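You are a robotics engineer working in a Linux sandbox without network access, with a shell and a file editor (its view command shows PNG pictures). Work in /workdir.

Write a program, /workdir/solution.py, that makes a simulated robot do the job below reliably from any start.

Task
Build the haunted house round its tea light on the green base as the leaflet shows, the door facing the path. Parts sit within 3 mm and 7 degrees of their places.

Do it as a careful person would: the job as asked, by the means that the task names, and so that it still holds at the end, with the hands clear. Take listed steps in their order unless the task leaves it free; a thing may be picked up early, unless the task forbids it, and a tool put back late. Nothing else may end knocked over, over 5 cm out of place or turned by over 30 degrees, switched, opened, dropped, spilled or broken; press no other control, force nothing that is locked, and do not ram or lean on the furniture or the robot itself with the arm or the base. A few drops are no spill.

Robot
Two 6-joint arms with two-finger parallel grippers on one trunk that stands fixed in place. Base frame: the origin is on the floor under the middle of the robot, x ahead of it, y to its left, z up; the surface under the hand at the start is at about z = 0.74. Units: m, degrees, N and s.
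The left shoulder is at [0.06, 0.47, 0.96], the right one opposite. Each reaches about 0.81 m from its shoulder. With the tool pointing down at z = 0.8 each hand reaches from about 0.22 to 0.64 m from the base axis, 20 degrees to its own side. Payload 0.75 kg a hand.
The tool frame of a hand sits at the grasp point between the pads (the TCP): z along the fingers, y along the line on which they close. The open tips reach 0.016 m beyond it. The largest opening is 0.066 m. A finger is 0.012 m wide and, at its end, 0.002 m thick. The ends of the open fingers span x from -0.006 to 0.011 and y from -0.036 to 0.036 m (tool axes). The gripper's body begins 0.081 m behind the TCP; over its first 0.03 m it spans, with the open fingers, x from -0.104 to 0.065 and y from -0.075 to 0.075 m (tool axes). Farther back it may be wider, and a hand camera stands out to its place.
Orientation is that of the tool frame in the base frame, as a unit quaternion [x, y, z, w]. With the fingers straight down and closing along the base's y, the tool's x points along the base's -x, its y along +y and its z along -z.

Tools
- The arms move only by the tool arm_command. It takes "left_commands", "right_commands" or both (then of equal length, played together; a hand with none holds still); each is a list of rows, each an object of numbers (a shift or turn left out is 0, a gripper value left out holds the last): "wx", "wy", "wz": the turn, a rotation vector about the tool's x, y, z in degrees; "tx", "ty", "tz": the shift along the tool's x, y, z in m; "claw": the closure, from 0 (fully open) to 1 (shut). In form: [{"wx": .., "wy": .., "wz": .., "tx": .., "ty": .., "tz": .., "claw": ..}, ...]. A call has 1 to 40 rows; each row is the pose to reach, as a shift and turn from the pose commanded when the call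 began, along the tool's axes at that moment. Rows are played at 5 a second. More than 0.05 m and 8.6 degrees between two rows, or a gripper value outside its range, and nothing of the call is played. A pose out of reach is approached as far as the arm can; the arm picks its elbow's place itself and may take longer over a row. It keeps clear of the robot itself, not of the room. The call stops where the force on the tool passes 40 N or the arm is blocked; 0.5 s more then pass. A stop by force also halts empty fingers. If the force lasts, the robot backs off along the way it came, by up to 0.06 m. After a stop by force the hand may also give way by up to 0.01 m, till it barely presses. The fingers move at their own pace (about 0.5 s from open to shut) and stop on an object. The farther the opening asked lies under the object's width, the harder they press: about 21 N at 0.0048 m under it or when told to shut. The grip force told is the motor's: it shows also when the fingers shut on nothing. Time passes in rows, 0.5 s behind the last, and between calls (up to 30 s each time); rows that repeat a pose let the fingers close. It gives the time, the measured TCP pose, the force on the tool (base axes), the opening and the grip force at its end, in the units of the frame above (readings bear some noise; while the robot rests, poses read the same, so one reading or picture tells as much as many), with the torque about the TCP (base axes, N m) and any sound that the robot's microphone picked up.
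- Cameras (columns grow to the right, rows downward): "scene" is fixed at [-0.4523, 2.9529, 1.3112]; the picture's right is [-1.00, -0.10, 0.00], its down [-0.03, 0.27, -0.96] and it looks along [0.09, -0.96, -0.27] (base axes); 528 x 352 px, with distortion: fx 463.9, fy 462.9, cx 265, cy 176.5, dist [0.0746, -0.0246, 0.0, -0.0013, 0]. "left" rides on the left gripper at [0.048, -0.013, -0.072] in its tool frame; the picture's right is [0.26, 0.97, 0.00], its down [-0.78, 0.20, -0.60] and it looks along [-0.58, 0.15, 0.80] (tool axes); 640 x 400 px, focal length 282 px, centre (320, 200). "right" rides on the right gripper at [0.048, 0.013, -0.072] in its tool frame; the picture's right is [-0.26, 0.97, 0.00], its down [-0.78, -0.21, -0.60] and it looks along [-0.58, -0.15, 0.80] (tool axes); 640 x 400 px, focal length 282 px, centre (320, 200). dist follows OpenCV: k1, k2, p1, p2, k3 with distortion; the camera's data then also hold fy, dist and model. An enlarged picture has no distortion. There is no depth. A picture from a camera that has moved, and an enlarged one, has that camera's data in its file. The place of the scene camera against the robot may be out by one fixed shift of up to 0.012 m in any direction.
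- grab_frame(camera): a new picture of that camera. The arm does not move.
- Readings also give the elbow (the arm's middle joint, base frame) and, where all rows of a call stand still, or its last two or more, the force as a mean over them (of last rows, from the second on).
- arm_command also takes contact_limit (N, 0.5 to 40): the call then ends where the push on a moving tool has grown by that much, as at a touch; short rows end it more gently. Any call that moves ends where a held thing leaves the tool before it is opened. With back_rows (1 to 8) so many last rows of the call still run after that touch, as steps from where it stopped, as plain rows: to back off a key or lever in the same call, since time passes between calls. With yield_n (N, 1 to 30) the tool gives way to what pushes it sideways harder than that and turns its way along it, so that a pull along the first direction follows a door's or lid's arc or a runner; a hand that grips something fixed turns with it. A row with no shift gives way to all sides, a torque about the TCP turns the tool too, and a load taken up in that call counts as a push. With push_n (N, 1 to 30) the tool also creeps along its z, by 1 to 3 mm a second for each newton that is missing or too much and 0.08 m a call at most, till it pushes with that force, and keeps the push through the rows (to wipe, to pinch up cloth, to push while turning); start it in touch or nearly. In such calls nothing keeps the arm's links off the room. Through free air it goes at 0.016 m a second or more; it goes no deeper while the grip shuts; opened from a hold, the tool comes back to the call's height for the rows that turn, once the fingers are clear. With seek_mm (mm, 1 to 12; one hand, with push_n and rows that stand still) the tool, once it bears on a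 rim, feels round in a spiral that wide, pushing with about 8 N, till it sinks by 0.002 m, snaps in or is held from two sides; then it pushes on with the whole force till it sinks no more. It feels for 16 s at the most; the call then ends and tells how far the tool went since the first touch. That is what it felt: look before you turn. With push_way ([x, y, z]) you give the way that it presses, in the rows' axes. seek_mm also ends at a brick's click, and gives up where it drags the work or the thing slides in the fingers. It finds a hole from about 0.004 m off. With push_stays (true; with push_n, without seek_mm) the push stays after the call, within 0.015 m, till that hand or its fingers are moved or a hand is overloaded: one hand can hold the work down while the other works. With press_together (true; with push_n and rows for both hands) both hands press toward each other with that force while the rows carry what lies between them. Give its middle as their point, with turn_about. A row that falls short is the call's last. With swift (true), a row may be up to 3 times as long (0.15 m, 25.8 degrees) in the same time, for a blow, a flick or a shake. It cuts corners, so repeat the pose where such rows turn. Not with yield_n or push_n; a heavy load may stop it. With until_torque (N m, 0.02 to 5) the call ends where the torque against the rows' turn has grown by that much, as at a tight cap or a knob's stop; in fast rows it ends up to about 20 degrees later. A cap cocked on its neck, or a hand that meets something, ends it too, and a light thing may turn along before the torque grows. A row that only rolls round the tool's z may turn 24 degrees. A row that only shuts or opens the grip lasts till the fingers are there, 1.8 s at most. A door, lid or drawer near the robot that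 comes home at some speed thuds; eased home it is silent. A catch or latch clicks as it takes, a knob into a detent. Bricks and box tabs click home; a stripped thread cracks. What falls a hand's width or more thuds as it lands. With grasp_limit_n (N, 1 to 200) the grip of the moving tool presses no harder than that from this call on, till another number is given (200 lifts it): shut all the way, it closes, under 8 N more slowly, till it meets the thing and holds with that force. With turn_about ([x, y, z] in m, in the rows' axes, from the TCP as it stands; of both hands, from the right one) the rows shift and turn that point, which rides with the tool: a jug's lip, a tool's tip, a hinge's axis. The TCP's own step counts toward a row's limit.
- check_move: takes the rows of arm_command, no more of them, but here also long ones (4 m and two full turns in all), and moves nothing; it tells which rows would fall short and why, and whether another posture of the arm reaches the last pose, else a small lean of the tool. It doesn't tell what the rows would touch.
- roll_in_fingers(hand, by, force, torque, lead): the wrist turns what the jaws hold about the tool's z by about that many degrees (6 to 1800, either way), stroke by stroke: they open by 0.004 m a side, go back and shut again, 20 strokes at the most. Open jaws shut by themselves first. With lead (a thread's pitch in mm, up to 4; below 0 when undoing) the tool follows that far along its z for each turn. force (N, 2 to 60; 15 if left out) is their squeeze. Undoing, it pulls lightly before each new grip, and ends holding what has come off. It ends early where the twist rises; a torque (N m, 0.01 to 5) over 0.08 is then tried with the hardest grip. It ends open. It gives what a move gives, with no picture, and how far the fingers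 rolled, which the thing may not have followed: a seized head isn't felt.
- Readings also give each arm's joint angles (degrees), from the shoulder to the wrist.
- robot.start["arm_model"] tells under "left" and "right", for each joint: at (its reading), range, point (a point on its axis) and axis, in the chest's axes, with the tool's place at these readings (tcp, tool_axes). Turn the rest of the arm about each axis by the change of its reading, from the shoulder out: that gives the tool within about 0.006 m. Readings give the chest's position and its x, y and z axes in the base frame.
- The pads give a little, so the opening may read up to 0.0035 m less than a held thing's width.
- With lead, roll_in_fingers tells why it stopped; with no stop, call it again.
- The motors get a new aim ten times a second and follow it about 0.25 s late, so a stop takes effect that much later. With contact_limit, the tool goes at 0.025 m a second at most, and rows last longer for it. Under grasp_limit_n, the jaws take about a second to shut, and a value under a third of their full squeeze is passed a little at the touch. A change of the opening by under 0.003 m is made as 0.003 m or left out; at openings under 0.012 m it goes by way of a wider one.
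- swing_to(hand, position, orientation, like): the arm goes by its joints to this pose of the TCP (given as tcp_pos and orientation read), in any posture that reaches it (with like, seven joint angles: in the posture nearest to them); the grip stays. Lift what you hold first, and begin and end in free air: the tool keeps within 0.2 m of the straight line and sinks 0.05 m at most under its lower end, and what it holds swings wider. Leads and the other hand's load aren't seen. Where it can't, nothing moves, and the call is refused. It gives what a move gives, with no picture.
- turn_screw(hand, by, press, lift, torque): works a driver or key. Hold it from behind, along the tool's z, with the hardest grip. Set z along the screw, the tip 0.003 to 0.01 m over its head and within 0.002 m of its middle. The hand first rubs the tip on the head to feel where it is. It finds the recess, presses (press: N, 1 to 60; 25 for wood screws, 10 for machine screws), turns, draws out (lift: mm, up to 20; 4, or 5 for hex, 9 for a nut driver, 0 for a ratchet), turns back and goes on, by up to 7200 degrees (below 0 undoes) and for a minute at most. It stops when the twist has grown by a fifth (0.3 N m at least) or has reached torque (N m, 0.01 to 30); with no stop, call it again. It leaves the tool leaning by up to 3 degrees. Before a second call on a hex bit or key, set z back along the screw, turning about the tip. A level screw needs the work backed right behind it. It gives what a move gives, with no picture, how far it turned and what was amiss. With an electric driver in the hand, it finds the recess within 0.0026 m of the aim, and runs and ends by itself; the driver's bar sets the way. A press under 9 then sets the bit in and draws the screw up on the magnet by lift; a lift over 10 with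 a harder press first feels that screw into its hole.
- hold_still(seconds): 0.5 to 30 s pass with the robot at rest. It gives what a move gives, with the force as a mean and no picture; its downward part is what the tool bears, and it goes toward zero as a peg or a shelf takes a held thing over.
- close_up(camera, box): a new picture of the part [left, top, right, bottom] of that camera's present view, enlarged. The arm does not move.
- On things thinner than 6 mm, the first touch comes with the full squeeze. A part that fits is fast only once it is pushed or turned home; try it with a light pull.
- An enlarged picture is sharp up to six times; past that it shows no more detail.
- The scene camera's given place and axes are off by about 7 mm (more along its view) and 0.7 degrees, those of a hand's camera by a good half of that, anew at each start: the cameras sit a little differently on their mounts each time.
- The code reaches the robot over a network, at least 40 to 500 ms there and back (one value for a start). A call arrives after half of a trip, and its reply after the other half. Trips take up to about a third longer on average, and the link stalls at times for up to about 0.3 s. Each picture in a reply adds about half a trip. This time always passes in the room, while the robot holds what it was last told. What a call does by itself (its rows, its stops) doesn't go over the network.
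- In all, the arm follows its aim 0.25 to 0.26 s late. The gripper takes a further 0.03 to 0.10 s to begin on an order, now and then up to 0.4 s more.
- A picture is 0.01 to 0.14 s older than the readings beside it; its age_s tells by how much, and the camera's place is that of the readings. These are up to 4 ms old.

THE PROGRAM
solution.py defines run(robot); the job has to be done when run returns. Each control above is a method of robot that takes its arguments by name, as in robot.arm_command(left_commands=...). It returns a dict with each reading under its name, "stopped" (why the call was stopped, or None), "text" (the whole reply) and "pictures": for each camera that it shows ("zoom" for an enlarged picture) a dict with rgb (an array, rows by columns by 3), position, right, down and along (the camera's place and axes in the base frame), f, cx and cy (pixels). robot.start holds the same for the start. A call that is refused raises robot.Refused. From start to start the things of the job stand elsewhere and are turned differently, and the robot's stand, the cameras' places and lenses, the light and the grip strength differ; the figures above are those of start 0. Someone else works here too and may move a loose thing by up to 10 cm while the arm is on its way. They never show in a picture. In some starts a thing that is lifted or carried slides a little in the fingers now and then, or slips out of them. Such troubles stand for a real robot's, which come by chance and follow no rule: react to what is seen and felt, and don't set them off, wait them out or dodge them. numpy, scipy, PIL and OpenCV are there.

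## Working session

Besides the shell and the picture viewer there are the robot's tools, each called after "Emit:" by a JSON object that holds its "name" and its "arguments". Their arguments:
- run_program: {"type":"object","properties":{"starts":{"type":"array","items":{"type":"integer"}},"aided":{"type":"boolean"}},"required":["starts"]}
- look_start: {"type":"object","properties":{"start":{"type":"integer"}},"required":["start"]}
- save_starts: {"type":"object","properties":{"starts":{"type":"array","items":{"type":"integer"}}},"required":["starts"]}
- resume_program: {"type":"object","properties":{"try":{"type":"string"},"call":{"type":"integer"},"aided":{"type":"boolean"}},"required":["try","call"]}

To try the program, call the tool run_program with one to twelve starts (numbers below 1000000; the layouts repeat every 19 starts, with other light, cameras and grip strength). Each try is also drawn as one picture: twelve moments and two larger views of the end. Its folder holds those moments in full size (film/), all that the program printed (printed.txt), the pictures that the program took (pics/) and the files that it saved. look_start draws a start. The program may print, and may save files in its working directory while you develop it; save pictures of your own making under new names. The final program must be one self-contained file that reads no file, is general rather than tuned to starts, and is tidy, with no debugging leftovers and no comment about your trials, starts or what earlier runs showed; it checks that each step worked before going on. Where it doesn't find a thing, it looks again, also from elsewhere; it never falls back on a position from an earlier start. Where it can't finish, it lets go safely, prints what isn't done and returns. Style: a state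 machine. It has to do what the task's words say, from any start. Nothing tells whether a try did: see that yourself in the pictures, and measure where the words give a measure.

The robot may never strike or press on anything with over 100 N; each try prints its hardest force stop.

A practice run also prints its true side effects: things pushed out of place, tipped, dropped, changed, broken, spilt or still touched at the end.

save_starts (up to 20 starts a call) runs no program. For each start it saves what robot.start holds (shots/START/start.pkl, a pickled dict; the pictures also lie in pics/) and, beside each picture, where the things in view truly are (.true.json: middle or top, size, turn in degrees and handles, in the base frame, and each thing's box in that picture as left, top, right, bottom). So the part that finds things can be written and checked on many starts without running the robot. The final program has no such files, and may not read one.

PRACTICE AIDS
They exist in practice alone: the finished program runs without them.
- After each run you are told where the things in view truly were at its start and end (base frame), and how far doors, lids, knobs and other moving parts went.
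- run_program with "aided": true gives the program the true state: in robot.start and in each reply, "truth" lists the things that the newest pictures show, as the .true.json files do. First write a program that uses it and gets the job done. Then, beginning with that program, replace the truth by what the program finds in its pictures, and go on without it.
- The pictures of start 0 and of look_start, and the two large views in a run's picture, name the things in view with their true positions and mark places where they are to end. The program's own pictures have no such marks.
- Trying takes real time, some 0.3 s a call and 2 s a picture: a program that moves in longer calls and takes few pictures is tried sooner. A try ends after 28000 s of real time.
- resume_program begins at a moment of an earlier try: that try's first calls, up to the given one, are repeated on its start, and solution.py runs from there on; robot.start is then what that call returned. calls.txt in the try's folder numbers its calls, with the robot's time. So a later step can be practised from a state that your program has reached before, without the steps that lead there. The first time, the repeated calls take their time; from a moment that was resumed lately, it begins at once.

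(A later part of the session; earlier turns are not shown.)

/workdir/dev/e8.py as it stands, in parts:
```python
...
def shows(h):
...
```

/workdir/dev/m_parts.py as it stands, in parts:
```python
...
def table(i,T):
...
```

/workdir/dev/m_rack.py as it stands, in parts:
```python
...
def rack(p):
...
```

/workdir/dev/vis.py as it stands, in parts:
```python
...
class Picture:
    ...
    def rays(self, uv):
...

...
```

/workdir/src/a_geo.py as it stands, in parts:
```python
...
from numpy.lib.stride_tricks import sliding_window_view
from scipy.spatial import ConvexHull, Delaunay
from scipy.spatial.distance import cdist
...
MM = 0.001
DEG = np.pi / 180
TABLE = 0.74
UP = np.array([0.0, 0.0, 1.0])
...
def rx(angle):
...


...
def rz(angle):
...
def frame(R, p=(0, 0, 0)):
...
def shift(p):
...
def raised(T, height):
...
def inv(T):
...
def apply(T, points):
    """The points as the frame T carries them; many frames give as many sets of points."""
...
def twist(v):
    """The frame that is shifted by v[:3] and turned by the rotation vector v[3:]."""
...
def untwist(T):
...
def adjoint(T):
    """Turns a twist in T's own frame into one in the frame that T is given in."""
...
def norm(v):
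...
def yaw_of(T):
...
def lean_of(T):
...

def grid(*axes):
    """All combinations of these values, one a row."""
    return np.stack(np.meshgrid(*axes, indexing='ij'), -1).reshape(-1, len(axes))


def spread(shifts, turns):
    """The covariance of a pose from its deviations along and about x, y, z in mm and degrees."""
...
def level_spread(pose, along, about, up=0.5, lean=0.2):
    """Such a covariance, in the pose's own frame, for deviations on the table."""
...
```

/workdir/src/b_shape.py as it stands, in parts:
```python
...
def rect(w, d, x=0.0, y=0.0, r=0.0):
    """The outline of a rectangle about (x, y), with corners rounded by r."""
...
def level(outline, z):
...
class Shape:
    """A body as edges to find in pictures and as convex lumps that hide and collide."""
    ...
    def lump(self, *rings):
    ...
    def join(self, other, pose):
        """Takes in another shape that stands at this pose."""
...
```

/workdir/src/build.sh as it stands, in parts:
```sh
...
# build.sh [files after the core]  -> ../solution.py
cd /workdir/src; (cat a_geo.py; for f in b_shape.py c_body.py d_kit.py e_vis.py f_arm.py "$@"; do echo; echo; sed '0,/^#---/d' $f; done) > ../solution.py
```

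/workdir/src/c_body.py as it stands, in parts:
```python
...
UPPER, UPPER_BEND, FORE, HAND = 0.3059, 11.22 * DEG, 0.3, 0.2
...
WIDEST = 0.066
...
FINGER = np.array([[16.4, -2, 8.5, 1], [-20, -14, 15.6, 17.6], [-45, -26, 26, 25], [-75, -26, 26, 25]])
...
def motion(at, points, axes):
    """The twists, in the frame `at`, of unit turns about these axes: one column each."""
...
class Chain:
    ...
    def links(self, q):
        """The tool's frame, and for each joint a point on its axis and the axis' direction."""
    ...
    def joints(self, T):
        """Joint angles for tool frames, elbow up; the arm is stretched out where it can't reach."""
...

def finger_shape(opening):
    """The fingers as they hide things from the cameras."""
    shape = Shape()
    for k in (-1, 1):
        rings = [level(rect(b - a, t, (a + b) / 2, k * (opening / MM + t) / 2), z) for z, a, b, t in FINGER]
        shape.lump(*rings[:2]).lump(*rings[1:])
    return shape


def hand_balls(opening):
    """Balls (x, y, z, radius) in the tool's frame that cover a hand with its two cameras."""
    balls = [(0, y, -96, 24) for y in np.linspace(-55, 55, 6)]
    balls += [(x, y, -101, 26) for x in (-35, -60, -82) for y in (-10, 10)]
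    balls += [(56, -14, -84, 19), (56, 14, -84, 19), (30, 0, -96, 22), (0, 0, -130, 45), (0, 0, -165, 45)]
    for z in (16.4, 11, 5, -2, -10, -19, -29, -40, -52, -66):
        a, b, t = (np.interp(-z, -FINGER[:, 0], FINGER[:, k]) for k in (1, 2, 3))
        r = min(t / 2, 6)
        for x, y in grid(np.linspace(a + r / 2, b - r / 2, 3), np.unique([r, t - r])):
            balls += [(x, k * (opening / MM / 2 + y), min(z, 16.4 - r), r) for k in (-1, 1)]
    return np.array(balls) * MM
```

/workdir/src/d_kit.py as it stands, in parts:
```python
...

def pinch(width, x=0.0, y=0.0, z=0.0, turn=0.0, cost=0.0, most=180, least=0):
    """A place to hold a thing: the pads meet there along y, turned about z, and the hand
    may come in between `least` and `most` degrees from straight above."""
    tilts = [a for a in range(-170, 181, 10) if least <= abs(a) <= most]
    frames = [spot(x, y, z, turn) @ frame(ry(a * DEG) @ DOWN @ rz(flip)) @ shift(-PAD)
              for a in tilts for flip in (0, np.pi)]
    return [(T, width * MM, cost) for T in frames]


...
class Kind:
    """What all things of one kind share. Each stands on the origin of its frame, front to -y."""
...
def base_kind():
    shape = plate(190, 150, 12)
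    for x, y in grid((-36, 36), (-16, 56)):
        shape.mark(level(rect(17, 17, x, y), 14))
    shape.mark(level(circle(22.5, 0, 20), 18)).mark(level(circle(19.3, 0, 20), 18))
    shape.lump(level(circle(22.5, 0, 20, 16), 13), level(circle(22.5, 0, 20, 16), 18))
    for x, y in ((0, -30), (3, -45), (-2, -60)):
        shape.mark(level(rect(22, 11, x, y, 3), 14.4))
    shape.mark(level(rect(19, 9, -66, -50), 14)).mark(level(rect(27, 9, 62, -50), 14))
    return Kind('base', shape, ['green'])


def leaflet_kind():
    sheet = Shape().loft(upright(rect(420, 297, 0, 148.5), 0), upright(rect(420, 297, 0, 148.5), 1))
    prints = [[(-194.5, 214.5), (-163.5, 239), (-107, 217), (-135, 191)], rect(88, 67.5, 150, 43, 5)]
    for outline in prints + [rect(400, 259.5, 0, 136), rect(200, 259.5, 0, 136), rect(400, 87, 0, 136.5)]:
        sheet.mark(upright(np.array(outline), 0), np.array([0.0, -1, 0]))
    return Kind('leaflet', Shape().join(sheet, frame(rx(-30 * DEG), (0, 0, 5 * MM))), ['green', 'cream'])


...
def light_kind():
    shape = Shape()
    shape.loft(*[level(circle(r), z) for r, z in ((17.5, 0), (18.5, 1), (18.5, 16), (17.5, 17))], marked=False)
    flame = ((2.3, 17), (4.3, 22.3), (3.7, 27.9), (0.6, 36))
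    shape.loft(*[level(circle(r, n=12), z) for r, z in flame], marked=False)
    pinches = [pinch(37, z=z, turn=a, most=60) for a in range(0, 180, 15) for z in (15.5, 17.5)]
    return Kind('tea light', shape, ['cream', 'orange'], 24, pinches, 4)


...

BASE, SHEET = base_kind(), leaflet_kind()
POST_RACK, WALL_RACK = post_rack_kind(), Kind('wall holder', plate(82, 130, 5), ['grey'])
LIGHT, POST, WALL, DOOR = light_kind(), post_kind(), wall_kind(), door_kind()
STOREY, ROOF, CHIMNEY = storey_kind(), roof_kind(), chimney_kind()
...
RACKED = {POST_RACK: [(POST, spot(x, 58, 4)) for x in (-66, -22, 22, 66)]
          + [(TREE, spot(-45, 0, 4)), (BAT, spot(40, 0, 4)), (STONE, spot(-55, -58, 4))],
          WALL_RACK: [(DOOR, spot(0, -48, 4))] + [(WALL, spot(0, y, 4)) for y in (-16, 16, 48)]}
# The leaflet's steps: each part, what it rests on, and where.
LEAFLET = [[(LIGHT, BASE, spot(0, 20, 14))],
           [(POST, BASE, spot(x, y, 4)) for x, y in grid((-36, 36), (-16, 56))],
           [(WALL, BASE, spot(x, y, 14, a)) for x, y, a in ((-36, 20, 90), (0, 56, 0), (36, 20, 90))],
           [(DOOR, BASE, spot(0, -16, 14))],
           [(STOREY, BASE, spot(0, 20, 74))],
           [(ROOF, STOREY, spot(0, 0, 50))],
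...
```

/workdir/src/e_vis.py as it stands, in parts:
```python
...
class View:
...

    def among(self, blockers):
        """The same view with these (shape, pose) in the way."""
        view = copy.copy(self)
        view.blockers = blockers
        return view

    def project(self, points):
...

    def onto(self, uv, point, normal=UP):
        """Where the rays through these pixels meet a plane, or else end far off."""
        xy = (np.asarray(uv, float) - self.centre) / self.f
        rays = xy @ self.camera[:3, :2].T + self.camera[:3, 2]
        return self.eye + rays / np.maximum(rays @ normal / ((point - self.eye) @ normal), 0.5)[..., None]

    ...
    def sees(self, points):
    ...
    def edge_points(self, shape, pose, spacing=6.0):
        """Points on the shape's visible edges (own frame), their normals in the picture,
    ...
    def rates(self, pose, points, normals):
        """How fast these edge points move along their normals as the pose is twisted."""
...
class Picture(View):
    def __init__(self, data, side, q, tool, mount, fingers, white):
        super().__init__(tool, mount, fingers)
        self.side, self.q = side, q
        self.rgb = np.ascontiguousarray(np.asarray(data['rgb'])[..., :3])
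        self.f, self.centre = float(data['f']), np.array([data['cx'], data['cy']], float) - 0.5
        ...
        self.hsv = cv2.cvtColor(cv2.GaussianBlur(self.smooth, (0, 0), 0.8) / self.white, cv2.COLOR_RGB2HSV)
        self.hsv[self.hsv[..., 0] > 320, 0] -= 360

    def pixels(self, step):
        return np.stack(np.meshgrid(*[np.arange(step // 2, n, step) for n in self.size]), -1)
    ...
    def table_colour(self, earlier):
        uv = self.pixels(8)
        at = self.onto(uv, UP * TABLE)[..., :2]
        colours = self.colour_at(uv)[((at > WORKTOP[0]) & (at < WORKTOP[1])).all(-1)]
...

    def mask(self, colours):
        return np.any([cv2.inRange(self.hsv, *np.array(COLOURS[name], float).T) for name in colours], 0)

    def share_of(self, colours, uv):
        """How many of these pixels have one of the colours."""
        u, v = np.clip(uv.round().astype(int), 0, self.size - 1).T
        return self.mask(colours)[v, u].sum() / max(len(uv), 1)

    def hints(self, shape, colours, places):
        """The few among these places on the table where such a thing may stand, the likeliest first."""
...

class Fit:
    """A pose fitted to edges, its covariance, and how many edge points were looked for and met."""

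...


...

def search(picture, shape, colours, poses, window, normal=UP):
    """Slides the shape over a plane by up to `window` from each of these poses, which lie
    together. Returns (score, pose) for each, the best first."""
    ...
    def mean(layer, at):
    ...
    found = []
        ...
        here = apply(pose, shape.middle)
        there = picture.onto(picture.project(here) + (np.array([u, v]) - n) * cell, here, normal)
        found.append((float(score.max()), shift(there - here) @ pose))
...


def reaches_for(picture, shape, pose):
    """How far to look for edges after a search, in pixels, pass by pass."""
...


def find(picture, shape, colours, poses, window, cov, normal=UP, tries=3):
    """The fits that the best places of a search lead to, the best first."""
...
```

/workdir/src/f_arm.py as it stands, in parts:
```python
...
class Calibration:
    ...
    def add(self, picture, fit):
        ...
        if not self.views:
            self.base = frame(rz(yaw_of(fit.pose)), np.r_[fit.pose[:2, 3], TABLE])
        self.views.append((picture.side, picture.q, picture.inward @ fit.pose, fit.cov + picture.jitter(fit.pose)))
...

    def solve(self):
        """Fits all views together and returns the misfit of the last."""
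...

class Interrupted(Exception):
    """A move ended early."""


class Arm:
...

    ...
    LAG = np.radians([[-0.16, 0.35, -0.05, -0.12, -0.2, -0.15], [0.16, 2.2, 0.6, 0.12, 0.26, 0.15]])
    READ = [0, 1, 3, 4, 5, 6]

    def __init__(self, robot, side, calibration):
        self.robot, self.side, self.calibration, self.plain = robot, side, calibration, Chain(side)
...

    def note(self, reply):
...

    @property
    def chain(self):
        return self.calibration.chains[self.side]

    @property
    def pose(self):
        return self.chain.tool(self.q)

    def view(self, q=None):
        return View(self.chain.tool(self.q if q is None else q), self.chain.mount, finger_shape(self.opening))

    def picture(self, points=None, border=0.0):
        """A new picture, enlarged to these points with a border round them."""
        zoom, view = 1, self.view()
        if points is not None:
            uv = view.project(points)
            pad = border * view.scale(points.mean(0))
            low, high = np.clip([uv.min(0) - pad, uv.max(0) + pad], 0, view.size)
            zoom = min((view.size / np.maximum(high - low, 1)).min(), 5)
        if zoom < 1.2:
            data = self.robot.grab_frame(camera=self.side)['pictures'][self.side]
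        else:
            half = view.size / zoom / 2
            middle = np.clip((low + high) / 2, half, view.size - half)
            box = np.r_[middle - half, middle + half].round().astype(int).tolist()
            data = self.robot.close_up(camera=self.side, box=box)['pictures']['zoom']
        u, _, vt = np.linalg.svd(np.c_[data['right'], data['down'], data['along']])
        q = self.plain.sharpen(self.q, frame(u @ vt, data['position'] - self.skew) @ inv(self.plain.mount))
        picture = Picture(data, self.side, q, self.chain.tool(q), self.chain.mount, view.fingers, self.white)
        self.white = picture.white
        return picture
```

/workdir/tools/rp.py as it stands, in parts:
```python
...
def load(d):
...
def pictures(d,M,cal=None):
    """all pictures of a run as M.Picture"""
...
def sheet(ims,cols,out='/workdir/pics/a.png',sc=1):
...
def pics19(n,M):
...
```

View /workdir/pics/a.png

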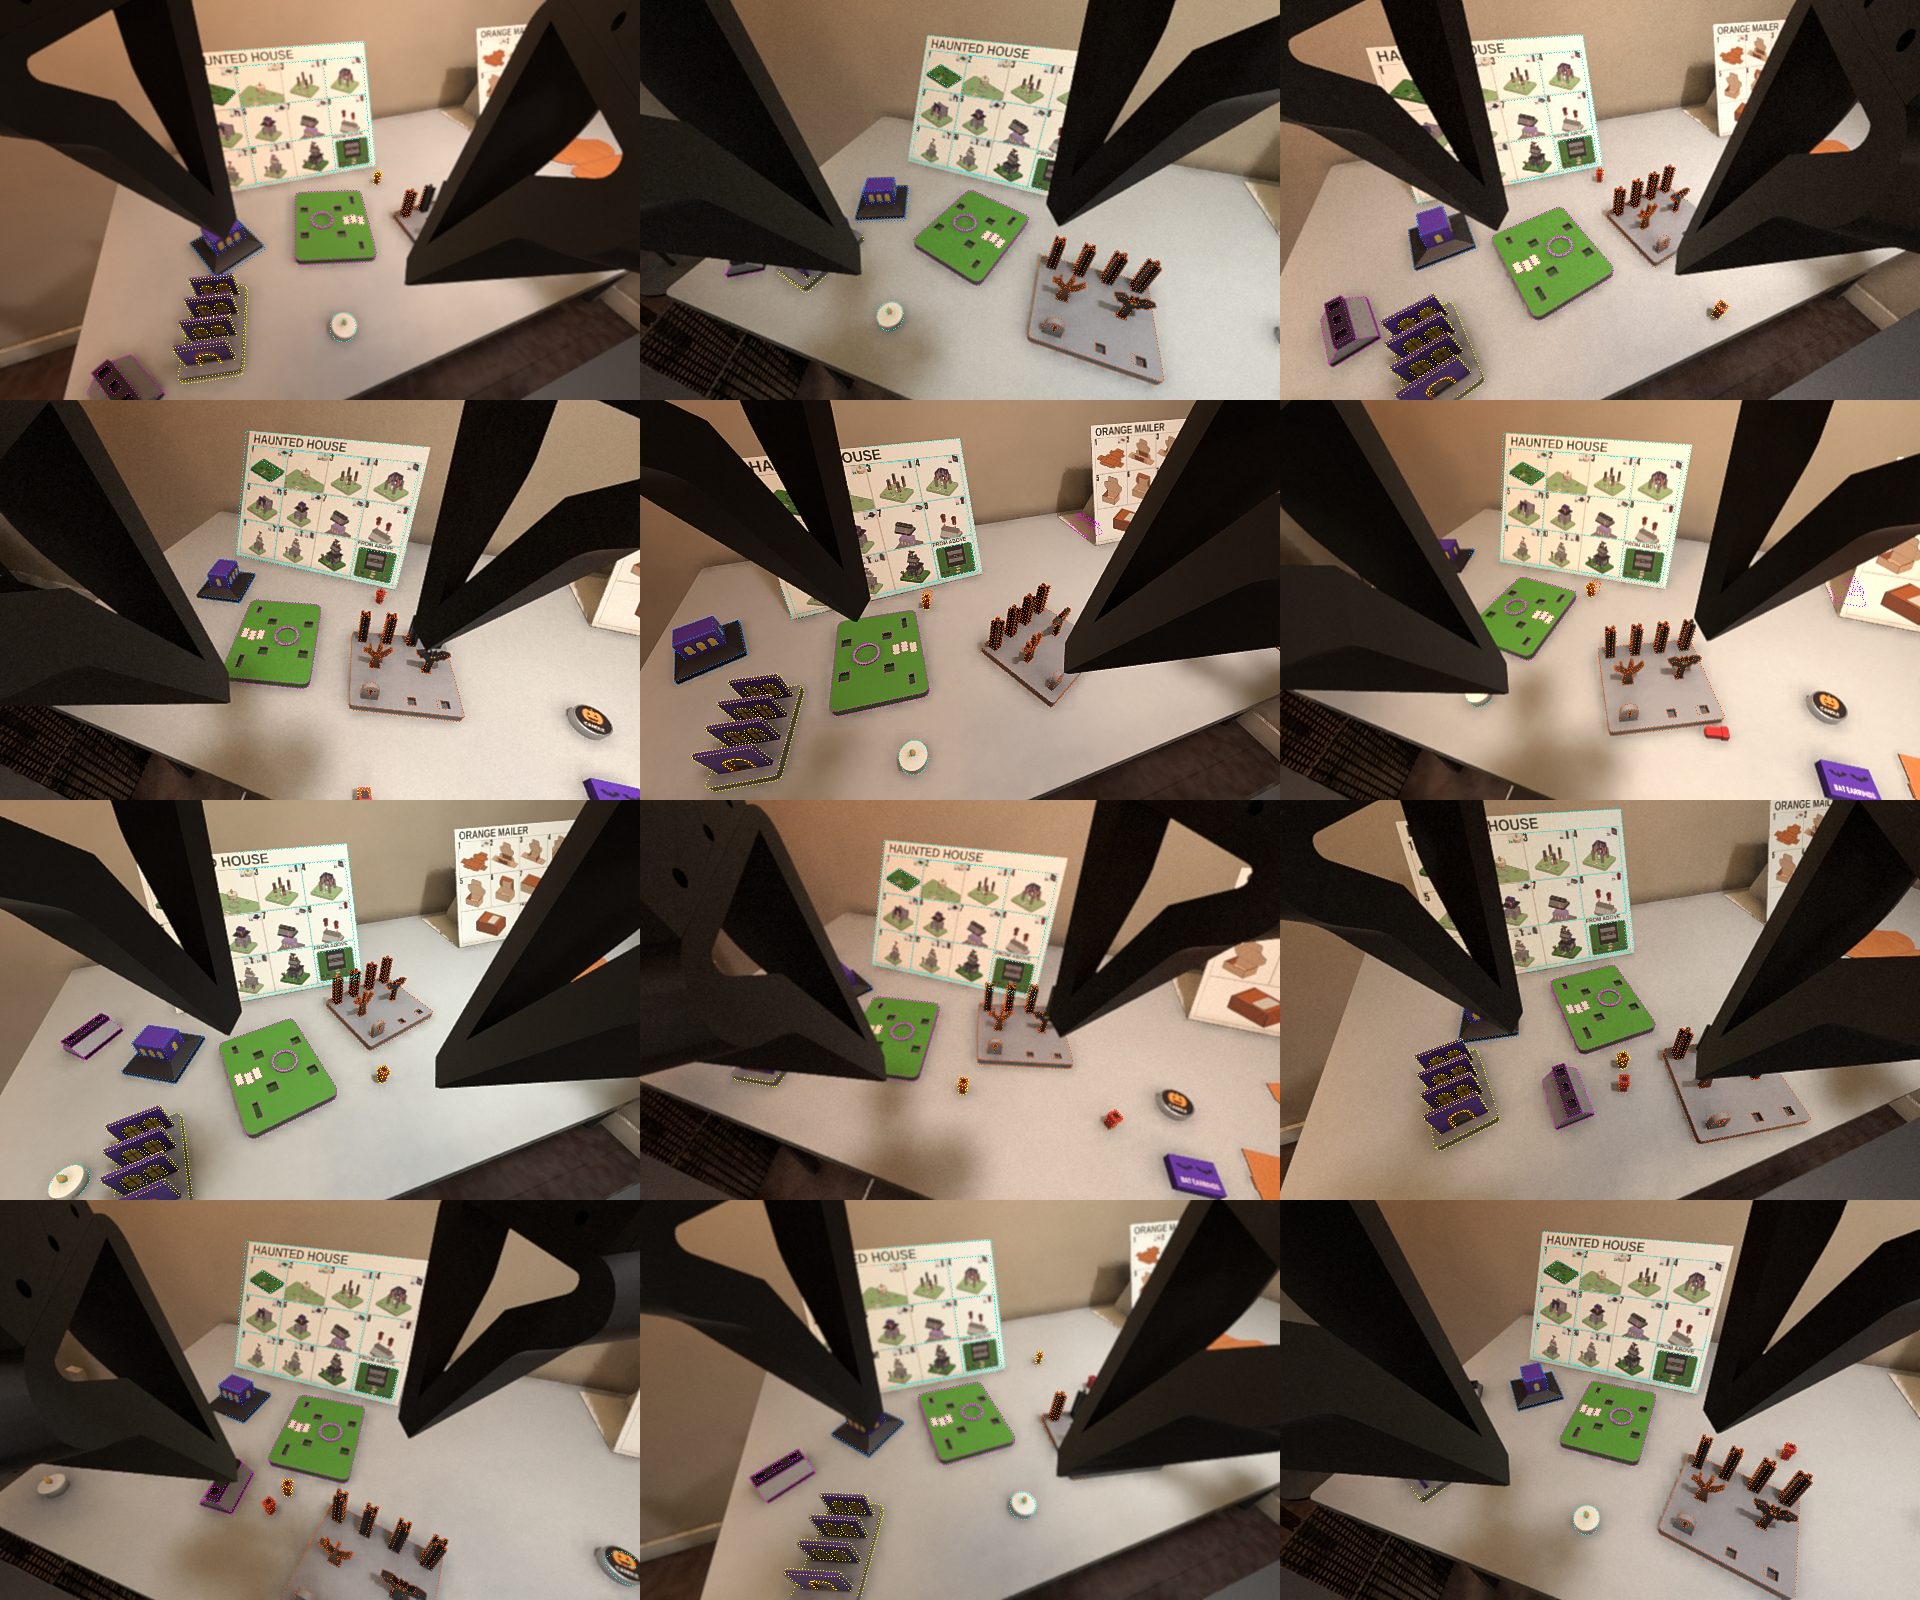

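```bash
cd /workdir/src && python - <<'EOF'
s=open('a_geo.py').read()
s=s.replace("from scipy.spatial import ConvexHull","from scipy.linalg import block_diag\nfrom scipy.spatial import ConvexHull")
s=s.replace('''def grid(*axes):''','''def levelled(T):
    """The frame set flat on the table."""
    return frame(rz(yaw_of(T)), np.r_[T[:2, 3], TABLE])


def grid(*axes):''')
open('a_geo.py','w').write(s)

s=open('e_vis.py').read()
s=s.replace('''        """The same view with these (shape, pose) in the way."""
        view = copy.copy(self)
        view.blockers = blockers
''','''        """The same view with these bodies in the way, too."""
        view = copy.copy(self)
        view.blockers = self.blockers + [(body.shape, body.pose) for body in bodies]
''').replace("def among(self, blockers):","def among(self, bodies):")
s=s.replace('''        self.hsv[self.hsv[..., 0] > 320, 0] -= 360
''','''        self.hsv[self.hsv[..., 0] > 320, 0] -= 360
        self.hsv[..., 2] /= self.shade()
''')
s=s.replace('''    def mask(self, colours):''','''    def shade(self):
        """How bright the table is round each pixel."""
        bright = self.hsv[4::8, 4::8, 2]
        pale = np.float32((self.hsv[4::8, 4::8, 1] < 0.17) & (bright > 0.55))
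        weight, total = (cv2.GaussianBlur(image, (0, 0), self.f / 80) + 0.02 for image in (pale, pale * bright))
        return cv2.resize(total / weight, tuple(self.size))

    def mask(self, colours):''')
s=s.replace('''    def share_of(self, colours, uv):
        """How many of these pixels have one of the colours."""
        u, v = np.clip(uv.round().astype(int), 0, self.size - 1).T
        return self.mask(colours)[v, u].sum() / max(len(uv), 1)
''','''    def shows(self, colours, uv):
        """Which of these pixels have one of the colours."""
        u, v = np.clip(uv.round().astype(int), 0, self.size - 1).T
        return self.mask(colours)[v, u]
''')
a=s.index('class Fit:'); b=s.index('def search(')
s=s[:a]+'''class Trace:
    """A shape's edge points in one picture, each with the steps of colour near it."""

    def __init__(self, picture, shape, pose, reach):
        self.picture = picture
        self.spacing = np.clip(shape.radius * picture.scale(apply(pose, shape.middle)) / 12, 2, 6)
        self.points, self.normals, _ = picture.edge_points(shape, pose, self.spacing)
        if len(self.points):
            self.uv = picture.project(apply(pose, self.points))
            self.offsets, strengths = picture.steps(self.uv, self.normals, reach)
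            self.trust = strengths / (strengths + 5) * np.sqrt(strengths / np.maximum(strengths[:, :1], 1e-6))

    def misfit(self, pose, scale):
        """How far each point lies from its likeliest step (px), and how much that counts."""
        moved = ((self.picture.project(apply(pose, self.points)) - self.uv) * self.normals).sum(1)
        errors = moved[:, None] - self.offsets
        weights = self.trust * np.clip(1 - (errors / scale) ** 2, 0, 1) ** 2
        return errors[np.arange(len(errors)), weights.argmax(1)], weights.max(1)


class Fit:
    """A shape's pose in some pictures; it is expected near a pose that is good to `cov`."""

    def __init__(self, pictures, shape, pose, cov, expected=None):
        self.pictures, self.shape, self.pose, self.cov = pictures, shape, pose, cov
        self.expected, self.prior = pose if expected is None else expected, np.linalg.inv(cov)
        self.count = self.met = 0               # edge points looked for, and found

    @property
    def share(self):
        return self.met / (self.count + 4)

    @property
    def worth(self):
        return (self.met / (self.count + 4) - 0.55) * np.sqrt(self.count)

    def tint(self, colours):
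        """How much of the shape's rim has these colours in the first picture."""
        picture = self.pictures[0]
        points, normals, outline = picture.edge_points(self.shape, self.pose, 3)
        inside = picture.project(apply(self.pose, points)) - 2.5 * normals
        return picture.shows(colours, inside[outline]).sum() / (outline.sum() + 1)


def fit_edges(fits, doubt):
    """Moves the shapes, which may be off by `doubt`, till their edges lie on those of the
    pictures. All cameras but the first may give a little."""
    cameras = [picture.camera for picture in fits[0].pictures]
    drifts = np.zeros((len(cameras), 6))
    prior = block_diag(*[fit.prior for fit in fits], *[np.linalg.inv(spread(1, 0.15) * (1 if k else 1e-6))
                                                       for k in range(len(cameras))])
    first = int(np.clip(doubt * fits[0].pictures[0].scale(fits[0].pose[:3, 3]), 4, 24))

    def seen(i, k):
        return cameras[k] @ twist(drifts[k]) @ inv(cameras[k]) @ fits[i].pose

    for reach in sorted({first, (first + 4) // 2, (first + 12) // 4, 4, 3}, reverse=True):
        traces = [(i, k, Trace(picture, fit.shape, seen(i, k), reach))
                  for i, fit in enumerate(fits) for k, picture in enumerate(fit.pictures)]
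        for scale in np.array([1.3, 1.0, 0.75, 0.55, 0.5]) * reach:
            H = prior.copy()
            g = prior @ np.r_[[untwist(inv(fit.expected) @ fit.pose) for fit in fits], drifts].ravel()
            tally = np.zeros((len(fits), 2), int)
            for i, k, trace in traces:
                if len(trace.points):
                    pose = seen(i, k)
                    e, w = trace.misfit(pose, scale)
                    J = trace.picture.rates(pose, trace.points, trace.normals)
                    J = np.c_[J, J @ adjoint(inv(pose) @ cameras[k])]
                    weighted = J.T * w * trace.spacing / 1.5 / scale ** 2
                    used = np.r_[6 * i + np.arange(6), 6 * (len(fits) + k) + np.arange(6)]
                    H[np.ix_(used, used)] += weighted @ J
                    g[used] += weighted @ e
                    tally[i] += len(e), ((w > 0.08) & (np.abs(e) < 1.2)).sum()
            cov = np.linalg.inv(H)
            steps = -(cov @ g).reshape(-1, 6)
            drifts += steps[len(fits):]
            for i, fit in enumerate(fits):
                fit.pose, fit.cov = fit.pose @ twist(steps[i]), cov[6 * i:6 * i + 6, 6 * i:6 * i + 6]
                fit.count, fit.met = tally[i]
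    return fits


'''+s[b:]
a=s.index('def reaches_for')
s=s[:a]+'''def find(picture, shape, colours, poses, window, doubts):
    """The best fit that a search from these poses leads to; `doubts` as for level_spread."""
    fits = [fit_edges([Fit([picture], shape, pose, level_spread(pose, *doubts))], shape.radius / 10)[0]
            for _, pose in search(picture, shape, colours, poses, window)[:4]]
    return max(fits, key=lambda fit: fit.worth, default=Fit([picture], shape, poses[0], np.eye(6)))
'''
s=s.replace("def search(picture, shape, colours, poses, window, normal=UP):","def search(picture, shape, colours, poses, window):").replace("Slides the shape over a plane by","Slides the shape on the level by").replace(" * cell, here, normal)"," * cell, here)")
s=s.replace('''    def onto(self, uv, point, normal=UP):
        """Where the rays through these pixels meet a plane, or else end far off."""''','''    def onto(self, uv, height=TABLE):
        """Where the rays through these pixels come down to a height, or else end far off."""''').replace("np.maximum(rays @ normal / ((point - self.eye) @ normal), 0.5)[..., None]","np.maximum(rays[..., 2:] / (height - self.eye[2]), 0.5)").replace("self.onto(uv, UP * TABLE)","self.onto(uv)").replace(" * cell, here)"," * cell, here[2])")
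open('e_vis.py','w').write(s)

s=open('c_body.py').read()
a=s.index('def finger_shape')
s=s[:a]+'''def opening_for(width):
    return min(width + 16 * MM, WIDEST)


def above(tools, height):
    """The tool frames, each raised as far as needed to keep its fingertips at this height."""
    tips = apply(tools, np.array([[x, 0, FINGER[0, 0]] for x in FINGER[0, 1:3]]) * MM)
    return raised(tools, np.maximum(height - tips[..., 2].min(-1), 0))


def finger_shape(opening):
    """The fingers as they hide things from the cameras."""
    shape = Shape()
    for k in (-1, 1):
        rings = [level(rect(b - a, t, (a + b) / 2, k * (opening / MM + t) / 2), z) for z, a, b, t in FINGER]
        shape.lump(*rings[:2]).lump(*rings[1:])
    return shape


def arm_shape(opening, elbow):
    """A hand and its forearm, in the tool's frame."""
    shape = finger_shape(opening)
    for outline, front, back in ((rect(50, 156), -72, -120), (rect(182, 66, -17), -68, -128), (rect(90, 90), -120, -240)):
        shape.lump(level(outline, front), level(outline, back))
    cube = grid(*[(-35, 35)] * 3)
    return shape.lump(cube - UP * HAND / MM, cube + elbow / MM)


'''+s[s.index('def hand_balls'):]
open('c_body.py','w').write(s)

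s=open('d_kit.py').read()
s=s.replace('''    return Kind('base', shape, ['green'])''','''    webs = [(55, 0, y, 90, 0) for y in (-16, 56)] + [(55, x, 20, 0, 0) for x in (-36, 36)]
    webs += [(50.5, x, y, 90, 0.2) for x, y in grid((-69.75, 69.75), (-16, 56))]
    webs += [(10.5, x, 69.75, 0, 0.25) for x in (-36, 36)]
    kind = Kind('base', shape, ['green'], 1, [pinch(w, x, y, 8, turn, cost, 40) for w, x, y, turn, cost in webs])
    kind.grips, kind.rests = above(kind.grips, 7.5 * MM), kind.rests[:1]
    return kind''')
s=s.replace("def pinch(width, x=0.0, y=0.0, z=0.0, turn=0.0, cost=0.0, most=180, least=0):","def pinch(width, x=0.0, y=0.0, z=0.0, turn=0.0, cost=0.0, most=130):").replace('''    may come in between `least` and `most` degrees from straight above."""
    tilts = [a for a in range(-170, 181, 10) if least <= abs(a) <= most]
''','''    may come in up to `most` degrees from straight above."""
''').replace("for a in tilts for flip","for a in range(-most, most + 1, 10) for flip")
s=s.replace("pinches = [pinch(37, z=z, turn=a, most=60) for a in range(0, 180, 15) for z in (15.5, 17.5)]","pinches = [pinch(37, z=15.5, turn=a, most=60) for a in range(0, 180, 30)]").replace("['cream', 'orange'], 24","['cream', 'orange'], 12")
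s=s.replace("frame(rx(-30 * DEG), (0, 0, 5 * MM))","frame(rx(-28.5 * DEG), (0, 0, 5 * MM))")
s=s.replace("BASE, SHEET = ","BASE, LEAFLET = ").replace("\nLEAFLET = [[","\nSTEPS = [[").replace("\n           [(","\n         [(")
open('d_kit.py','w').write(s)

s=open('f_arm.py').read()
s=s.replace("self.base = frame(rz(yaw_of(fit.pose)), np.r_[fit.pose[:2, 3], TABLE])","self.base = levelled(fit.pose)")
s=s.replace('''class Interrupted(Exception):
    """A move ended early."""''','''class Trouble(Exception):
    """A move ended early or can't be made."""''')
s=s.replace('''    READ = [0, 1, 3, 4, 5, 6]
''','''    READ = [0, 1, 3, 4, 5, 6]
    berth = 0.03                                # room to be left round it
''')
s=s.replace('''    def view(self, q=None):''','''    @property
    def shape(self):
        return self.shape_at(self.q)

    def shape_at(self, q):
        tool, points, _ = self.chain.links(q)
        return arm_shape(self.opening, apply(inv(tool), points[2]))

    def balls(self):
        """Balls round the hand and what it holds, in the tool's frame."""
        if not self.load:
            return hand_balls(self.opening)
        held = self.load.kind.balls
        return np.r_[hand_balls(self.opening), np.c_[apply(self.load.place, held[:, :3]), held[:, 3]]]

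    def swing(self, posture):
        """Goes by the joints, which also makes the commanded pose a known one."""
        q, like = posture - self.LAG.mean(0), np.zeros(7)
        self.aim, self.lag = self.plain.tool(q), self.LAG
        like[self.READ] = np.degrees(q) * self.signs
        self.note(self.robot.swing_to(hand=self.side, position=self.aim[:3, 3].tolist(), like=like.tolist(),
                                      orientation=Rotation.from_matrix(self.aim[:3, :3]).as_quat().tolist()))

    def play(self, aims, opening=None):
        """Commands these poses in turn; an opening of 0 grips, and leaves the fingers as they stop."""
        for first in range(0, len(aims), 40):
            part = aims[first:first + 40]
            values = (untwist(inv(self.aim) @ part) / np.r_[1, 1, 1, DEG, DEG, DEG]).round(7).tolist()
            rows = [dict(zip(('tx', 'ty', 'tz', 'wx', 'wy', 'wz'), v)) for v in values]
            if opening is not None:
                rows = [dict(row, claw=float(np.clip(1 - opening / WIDEST, 0, 1))) for row in rows]
            reply = self.robot.arm_command(**{self.side + '_commands': rows})
            self.note(reply)
            self.aim = part[-1]
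            if opening is not None:
                self.opening = opening or self.width + MM
            if reply['stopped'] or np.abs(self.q - self.plain.joints(self.aim)).max() > 8 * DEG:
                self.swing(self.q)
                raise Trouble(reply['stopped'] or 'the arm fell short')

    def grip(self, opening):
        self.play(self.aim[None], opening)

    def relax(self):
        """Aims where the arm is, so that it presses on nothing."""
        self.play(self.plain.tool(np.linspace(self.plain.joints(self.aim), self.q - self.lag.mean(0), 3)[1:]))

    def travel(self, route, pace=0.04, opening=None):
        """Goes through these postures, straight in the joints, aiming off by their lag."""
        corners, q = [self.plain.joints(self.aim)], self.q
        for goal in route:
            lag = np.where(np.abs(goal - q) < 0.1 * DEG, np.clip(q - corners[-1], *self.LAG), np.where(goal > q, *self.LAG))
            corners += [q - lag, goal - lag]
            q = goal
        dense = np.concatenate([np.linspace(a, b, 30) for a, b in zip(corners, corners[1:])])
        frames = self.plain.tool(dense)
        moves = untwist(inv(frames[:-1]) @ frames[1:])
        gone = np.r_[0, np.cumsum(np.maximum(norm(moves[:, :3]) / pace, norm(moves[:, 3:]) / (7.5 * DEG)) + 1e-9)]
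        rows = np.arange(1, np.ceil(gone[-1]) + 3)
        speed = np.minimum(np.minimum(rows, rows[::-1]), 3)
        at = np.r_[np.cumsum(speed) / speed.sum(), 1] * gone[-1]
        self.lag = self.LAG
        self.play(self.plain.tool(np.array([np.interp(at, gone, joint) for joint in dense.T]).T), opening)

    def shift_for(self, tip, goal):
        """The shift of the aim that brings a point of the tool to the goal, for all the joints' slack."""
        direct = goal - apply(self.pose, tip)
        aimed = self.plain.joints(shift(direct) @ self.aim)
        tool, points, axes = self.plain.links(aimed)
        per_shift = np.linalg.solve(motion(shift(tool[:3, 3]), points, axes), np.eye(6)[:, :3])
        near = np.clip(self.q, *(aimed + self.lag))
        tool, points, axes = self.chain.links(near)
        at, best = apply(tool, tip), np.zeros(3)
        for span in (1, 0.25, 0.06):
            more = best + span * MM * grid(*[np.linspace(-a, a, 13) for a in (12, 6, 27)]) @ rz(aimed[0]).T
            q = aimed + more @ per_shift.T
            miss = at + (np.clip(self.q, q + self.lag[0], q + self.lag[1]) - near) @ np.cross(axes, at - points) - goal
            best = more[(miss ** 2 @ [1, 1, 0.15] + more ** 2 @ [0.0015, 0.0015, 0.0007]).argmin()]
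        return direct + best

    def push(self, way, rows):
        """Shifts the aim without turning it, which is the arm's quietest way to move."""
        self.play(shift(np.linspace(0, way, rows + 1)[1:]) @ self.aim)

    def slide(self, tip, goal):
        """Brings a point of the tool to the goal, learns the joints' lag on the way, and tells the miss."""
        way, before = self.shift_for(tip, goal), self.q
        self.push(way, int(max(norm(goal - apply(self.pose, tip)) / (5 * MM), norm(way) / 0.04)) + 1)
        lag = self.q - self.plain.joints(self.aim)
        moved = np.outer([1, -1], self.q - before) > 0.07 * DEG
        low, high = np.where(moved, self.lag + 0.6 * (lag - self.lag), self.lag)
        self.lag = np.array([np.minimum(low, lag), np.maximum(high, lag)])
        return apply(self.pose, tip) - goal

    def home_in(self, tip, goal, within):
        """Comes down to the goal in ever smaller steps, till the point is that close over it."""
        for height in np.array([12, 6, 3, 1, 0, 0, 0, 0, 0, 0]) * MM:
            if height < max(apply(self.pose, tip)[2] - goal[2] - MM, 4 * MM):
                miss = self.slide(tip, goal + height * UP) + height * UP
                if norm(miss[:2]) < within and -1.2 * MM < miss[2] < 4 * within:
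                    break
        return norm(miss[:2])

    def view(self, q=None):''')
open('f_arm.py','w').write(s)
EOF
cat > g_room.py <<'EOF'
from f_arm import *
#---
# ---------------------------------------------------------------- the room

class Thing:
    """A thing at a place on its parent: a holder, a part of the house, an arm, or else the room."""

    def __init__(self, kind, place=None, parent=None):
        self.kind, self.shape, self.place, self.parent = kind, kind.shape, place, parent
        self.berth = 8 * MM if kind is LEAFLET else 0
        self.lost = place is None
        self.seat = None

    @property
    def pose(self):
        return self.parent.pose @ self.place if self.parent else self.place

    @property
    def root(self):
        """The thing at the bottom of its stack."""
        return self.parent.root if isinstance(self.parent, Thing) else self

    def put(self, pose, parent=None):
        self.place, self.parent, self.lost = inv(parent.pose) @ pose if parent else pose, parent, False

    def points(self, most=40):
        balls = self.kind.balls
        return apply(self.pose, balls[np.linspace(0, len(balls) - 1, most).astype(int), :3])


class Seat:
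    """Where a part is to go: a spot on a support, or on the table if that is None."""

    def __init__(self, kind, support, spot):
        self.kind, self.support, self.spot = kind, support, spot
        self.part = None
        self.entry = kind.entry if support else 0.0

    @property
    def pose(self):
        return self.support.pose @ self.spot if self.support else self.spot


class Room:
    """What is known of the things, the arms and the table."""

    CELL = 5 * MM
    AXES = np.arange(0.15, 0.85, CELL), np.arange(-0.62, 0.62, CELL)

    def __init__(self, arms):
        self.arms = arms
        self.things = [Thing(kind) for kind in (BASE, LEAFLET, WALL_RACK, POST_RACK, STOREY, ROOF, LIGHT, CHIMNEY, CHIMNEY)]
        self.things += [Thing(kind, place, rack) for rack in self.things for kind, place in RACKED.get(rack.kind, [])]
        self.base, self.leaflet = self.things[:2]
        self.steps = [[Seat(kind, self.every(support)[0], place) for kind, support, place in step] for step in STEPS]
        self.cells = level(grid(*self.AXES), TABLE)
        self.bare = np.zeros(len(self.cells), bool)

    def every(self, kind):
        return [thing for thing in self.things if thing.kind is kind]

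    def other(self, arm):
        return self.arms[arm is self.arms[0]]

    def solids(self, without=()):
        return [thing for thing in self.things if not thing.root.lost and thing not in without]

    def stack(self, root):
        return [thing for thing in self.things if thing.root is root]

    def whole(self, root):
        """The shape and the colours of a thing with all that it bears."""
        shape = Shape().join(root.shape, np.eye(4))
        for thing in self.stack(root):
            local, step = np.eye(4), thing
            while step is not root:
                local, step = step.place @ local, step.parent
            if thing is not root:
                shape.join(thing.shape, local)
        return shape, sorted({colour for thing in self.stack(root) for colour in thing.kind.colours})

    def gaps(self, points, radii, bodies):
        """The least gap between each set of balls and the table or these bodies."""
        gap = points[..., 2] - TABLE - np.where(radii > 0.01, 0.025, 0)
        for body in bodies:
            gap = np.minimum(gap, body.shape.clearance(apply(inv(body.pose), points)) - body.berth)
        return (gap - radii).min(-1)

    def clearance(self, arm, postures):
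        """How clear the arm is of all else; it keeps high and near while things are unknown."""
        points, radii = arm.chain.body(postures, arm.balls())
        gap = self.gaps(points, radii, self.solids([arm.load]) + [self.other(arm)])
        if any(thing.lost for thing in self.things):
            gap = np.minimum(gap, (points[..., 2] - radii).min(-1) - TABLE - 0.09)
        if self.leaflet.lost:
            gap = np.minimum(gap, 0.6 - (points[..., 0] + radii).max(-1))
        return gap

    def places(self):
        """Points all over the table and the plates on it."""
        places = self.cells.copy()
        for plate in self.solids():
            if plate.kind in (BASE, POST_RACK, WALL_RACK):
                places[plate.shape.clearance(apply(inv(plate.pose), places + 5 * MM * UP)) < 0, 2] += 14 * MM
        return places

    def chart(self, pictures):
        """Notes where these pictures show the table bare, or a known thing on it."""
        for picture in pictures:
            seen = picture.among([self.leaflet] * (not self.leaflet.lost)).sees(self.cells)
            self.bare[seen] |= picture.shows(['table'], picture.project(self.cells[seen]))
        self.bare |= self.distances(self.solids([self.leaflet])) < 0.02

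    def distances(self, things):
        """How far each cell of the table is from these things."""
        covered = np.zeros([len(axis) for axis in self.AXES], np.uint8)
        for thing in things:
            cv2.fillConvexPoly(covered, cv2.convexHull(self.cell_of(apply(thing.pose, thing.shape.corners))[:, ::-1]), 1)
        return cv2.distanceTransform(1 - covered, cv2.DIST_L2, 5).ravel() * self.CELL

    def cell_of(self, points):
        return ((points[..., :2] - [axis[0] for axis in self.AXES]) / self.CELL).round().astype(np.int32)

    def leeway(self, points, things):
        """How far these points are from these things and from all that isn't bare table."""
        size = [len(axis) for axis in self.AXES]
        bare = cv2.morphologyEx(self.bare.reshape(size).astype(np.uint8), cv2.MORPH_CLOSE, np.ones((4, 4)))
        bare[[0, -1]] = bare[:, [0, -1]] = 0
        free = np.minimum(cv2.distanceTransform(bare, cv2.DIST_L2, 5) * self.CELL, self.distances(things).reshape(size))
        return free[tuple(np.moveaxis(np.clip(self.cell_of(points), 0, np.subtract(size, 1)), -1, 0))]
EOF
cd ../tools && cat > t8.py <<'EOF'
from rp import *
import g_room as M,time
from g_room import *
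ims=[]
for n in (0,1,4,10,14,17):
    P,cal=pics19(n,M); P=[p for p in P if not p.zoom]; room=Room([]); room.base.put(cal.base); t0=time.time()
    for th in room.things[1:9]:
        k=th.kind; sh,col=room.whole(th); C=[]; V=[p.among(room.solids()) for p in P]; places=room.places()
        for i,v in enumerate(V):
            for at in v.hints(sh,col,places):
                yaws=np.radians(np.arange(-120,-59,10) if k is LEAFLET else np.arange(0,360,12))
                poses=[shift(at)@frame(rz(a))@r for j,r in enumerate(k.rests) for a in (yaws if j else yaws[:-(-len(yaws)//len(k.turns))])]
                C.append(find(v,sh,col,poses,0.5*sh.radius,(30,10,1,0.5)))
        C.sort(key=lambda f:-f.worth); G=[]
        for c in C:
            if len(G)<5 and all(norm(g.pose[:3,3]-c.pose[:3,3])>0.01 for g in G):
                f=fit_edges([Fit(c.pictures+[v for v in V if v is not c.pictures[0]],sh,c.pose,level_spread(c.pose,5,5,1,.5))],0.003)[0]; f.one=c; G.append(f)
        G.sort(key=lambda f:-f.worth)
        print(n,k.name,' | '.join(f"{(g.pose[:2,3]*1000).round()} {yaw_of(g.pose)/DEG:.0f} l{lean_of(g.pose)/DEG:.0f} s{g.share:.2f} w{g.worth:.1f}({g.one.worth:.1f}) t{g.tint(col):.2f}" for g in G[:2]),len(C))
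        th.put(G[0].pose)
    print(round(time.time()-t0)); room.chart(P)
    im=np.zeros((140,248,3),np.uint8); im[...,1]=np.clip(room.leeway(room.cells,room.solids())*4000,0,255).reshape(140,248); im[...,0]=room.bare.reshape(140,248)*120; ims.append(im[::-1,::-1])
sheet(ims,3,sc=2)
EOF
python t8.py
```

```text
0 leaflet [710. -15.] -94 l1 s0.78 w10.9(5.1) t0.27 | [718.  14.] -95 l0 s0.52 w-1.3(1.7) t0.18 15
0 wall holder [407. 211.] -103 l0 s0.79 w8.0(5.3) t0.93 | [ 833. -233.] -75 l0 s0.36 w-4.5(-0.5) t0.33 24
0 post holder [ 450. -250.] -91 l0 s0.73 w7.6(3.9) t0.76 | [ 877. -132.] -12 l0 s0.43 w-1.1(-0.8) t0.49 24
0 upper storey [564. 175.] 112 l1 s0.81 w7.8(3.6) t0.95 | [ 402. -633.] 169 l122 s0.41 w-2.4(0.2) t0.86 24
0 roof [364. 328.] 34 l0 s0.80 w5.1(3.5) t0.89 | [182. 291.] 119 l90 s0.77 w2.3(2.3) t0.44 20
0 tea light [342.  34.] 24 l0 s0.85 w4.9(2.5) t0.58 | [332.  31.] 31 l132 s0.65 w1.4(0.9) t0.70 24
0 chimney [ 310. -325.] 66 l0 s0.62 w0.7(1.3) t0.86 | [ 640. -193.] 137 l180 s0.56 w0.2(1.5) t0.67 16
0 chimney [ 640. -193.] 137 l180 s0.56 w0.2(1.5) t0.67 | [ 634. -187.] 135 l86 s0.56 w0.2(2.4) t0.81 16
41
1 leaflet [718.  87.] -92 l1 s0.82 w12.2(6.1) t0.19 | [705.  89.] -89 l2 s0.65 w4.5(1.1) t0.26 15
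1 wall holder [388. 260.] -75 l0 s0.80 w7.4(5.1) t0.97 | [447. 278.] -72 l1 s0.48 w-2.2(-0.1) t0.32 24
1 post holder [ 495. -158.] -78 l0 s0.74 w8.3(4.8) t0.90 | [813. -82.] -21 l0 s0.50 w-0.8(0.4) t0.00 23
1 upper storey [606. 252.] 8 l0 s0.83 w7.6(3.9) t0.97 | [ 745. -562.] -99 l122 s0.65 w2.0(0.7) t0.00 24
1 roof [474. 373.] 20 l0 s0.84 w6.3(4.2) t0.94 | [220. 151.] -91 l123 s0.53 w-0.4(0.5) t0.99 18
1 tea light [368. 414.] 25 l0 s0.81 w2.2(1.9) t0.70 | [ 479. -417.] 40 l132 s0.60 w0.6(1.0) t0.31 24
1 chimney [ 293. -136.] 21 l0 s0.80 w4.2(2.0) t0.97 | [666. -94.] 145 l180 s0.64 w1.3(1.4) t0.83 18
1 chimney [666. -94.] 145 l180 s0.64 w1.3(1.4) t0.83 | [674. -94.] 94 l0 s0.61 w1.0(1.5) t0.64 12
30
4 leaflet [681. 112.] -86 l1 s0.84 w13.9(6.7) t0.25 | [683. 112.] -87 l1 s0.82 w13.2(3.6) t0.56 13
4 wall holder [440. 339.] -98 l0 s0.85 w8.5(5.9) t0.97 | [ 418. -605.] 3 l0 s0.39 w-3.6(-0.3) t0.99 23
4 post holder [ 451. -118.] -65 l0 s0.76 w9.1(4.3) t0.90 | [810.   8.] 12 l0 s0.59 w0.4(-0.3) t0.67 24
4 upper storey [633. 455.] 108 l0 s0.81 w6.2(3.8) t0.98 | [ 358. -381.] 96 l0 s0.47 w-1.5(-0.1) t0.26 21
4 roof [324. 447.] 9 l0 s0.85 w4.9(4.0) t0.93 | [ 747. -470.] 90 l124 s0.58 w0.8(0.5) t0.22 18
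4 tea light [340. 140.] 1 l0 s0.89 w5.1(2.5) t0.69 | [ 480. -377.] 95 l132 s0.72 w1.7(1.7) t0.38 24
4 chimney [ 394. -202.] 104 l86 s0.83 w4.0(2.5) t0.84 | [627.  58.] 79 l180 s0.66 w1.9(1.1) t0.89 18
4 chimney [627.  58.] 79 l180 s0.66 w1.9(1.1) t0.89 | [652.  63.] 9 l86 s0.58 w0.6(0.9) t0.88 16
29
10 leaflet [678.  79.] -90 l1 s0.78 w11.2(5.7) t0.24 | [684.  78.] -92 l0 s0.72 w8.1(2.4) t0.31 12
10 wall holder [378. 302.] -82 l0 s0.82 w7.3(4.0) t0.99 | [667. -92.] 23 l1 s0.44 w-4.0(0.2) t0.31 24
10 post holder [ 568. -119.] -75 l0 s0.76 w9.2(4.1) t0.83 | [864.  15.] 14 l0 s0.56 w0.1(-0.4) t0.87 24
10 upper storey [578. 304.] 62 l0 s0.79 w6.2(3.5) t0.99 | [ 410. -466.] 168 l122 s0.44 w-2.0(1.5) t0.82 24
10 roof [658. 438.] 140 l0 s0.87 w8.0(5.4) t0.90 | [141. 246.] 6 l89 s0.40 w-1.1(0.1) t0.98 20
10 tea light [393. 400.] 23 l0 s0.92 w4.1(2.7) t0.69 | [ 484. -377.] 75 l132 s0.70 w1.5(1.8) t0.43 22
10 chimney [ 428. -276.] 45 l0 s0.78 w2.9(2.1) t0.85 | [410. -22.] 99 l86 s0.60 w0.7(1.7) t0.67 9
10 chimney [410. -22.] 99 l86 s0.60 w0.7(1.7) t0.67 | [413. -56.] -88 l86 s0.56 w0.1(1.4) t0.67 6
28
14 leaflet [673.  60.] -91 l1 s0.79 w11.5(5.4) t0.16 | [681.  58.] -94 l1 s0.72 w8.0(2.7) t0.30 11
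14 wall holder [428. 247.] -80 l0 s0.82 w8.8(5.0) t0.97 | [820. 306.] -92 l0 s0.38 w-4.2(-1.2) t0.47 24
14 post holder [ 310. -151.] -99 l0 s0.75 w7.6(3.7) t0.81 | [ 837. -677.] -146 l0 s0.37 w-4.7(-1.1) t0.86 23
14 upper storey [572. 191.] 82 l0 s0.83 w7.9(3.8) t0.97 | [868. -45.] -90 l122 s0.43 w-1.3(2.0) t0.00 24
14 roof [372.  96.] 3 l0 s0.88 w9.1(4.8) t0.98 | [384.  97.] 2 l0 s0.66 w2.9(0.8) t0.51 20
14 tea light [279. 369.] 0 l0 s0.86 w3.2(2.3) t0.74 | [ 432. -473.] 17 l132 s0.63 w0.8(2.2) t0.38 24
14 chimney [359.  11.] 66 l0 s0.78 w4.0(1.8) t0.96 | [397.  -4.] 8 l0 s0.80 w3.9(2.0) t0.96 11
14 chimney [397.  -4.] 8 l0 s0.80 w3.9(2.0) t0.96 | [397.  -4.] 86 l180 s0.69 w2.0(1.9) t0.77 7
38
17 leaflet [700.  42.] -91 l1 s0.75 w9.4(4.9) t0.32 | [704.  42.] -92 l0 s0.70 w6.9(4.2) t0.26 14
17 wall holder [378. 233.] -111 l0 s0.80 w7.4(4.1) t0.94 | [ 937. -625.] 149 l0 s0.35 w-5.3(-0.9) t0.33 24
17 post holder [ 429. -234.] -101 l0 s0.78 w8.9(5.5) t0.86 | [ 796. -114.] -13 l1 s0.45 w-1.5(-0.3) t0.05 24
17 upper storey [602. 179.] 40 l0 s0.83 w8.0(3.7) t0.97 | [ 407. -621.] 166 l122 s0.40 w-2.6(0.2) t0.83 23
17 roof [534. 324.] 118 l0 s0.85 w7.9(4.7) t0.79 | [180. 233.] 15 l0 s0.71 w1.9(2.6) t0.58 22
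17 tea light [355. -35.] 25 l0 s0.87 w5.2(2.6) t0.61 | [ 485. -518.] 7 l132 s0.64 w0.6(1.7) t0.31 24
17 chimney [ 571. -326.] 81 l0 s0.77 w3.6(1.9) t0.92 | [ 700. -264.] 72 l0 s0.73 w2.9(1.8) t0.92 17
17 chimney [ 700. -264.] 72 l0 s0.74 w3.0(2.0) t0.96 | [ 701. -264.] -35 l180 s0.65 w1.5(1.6) t0.57 11
40
```

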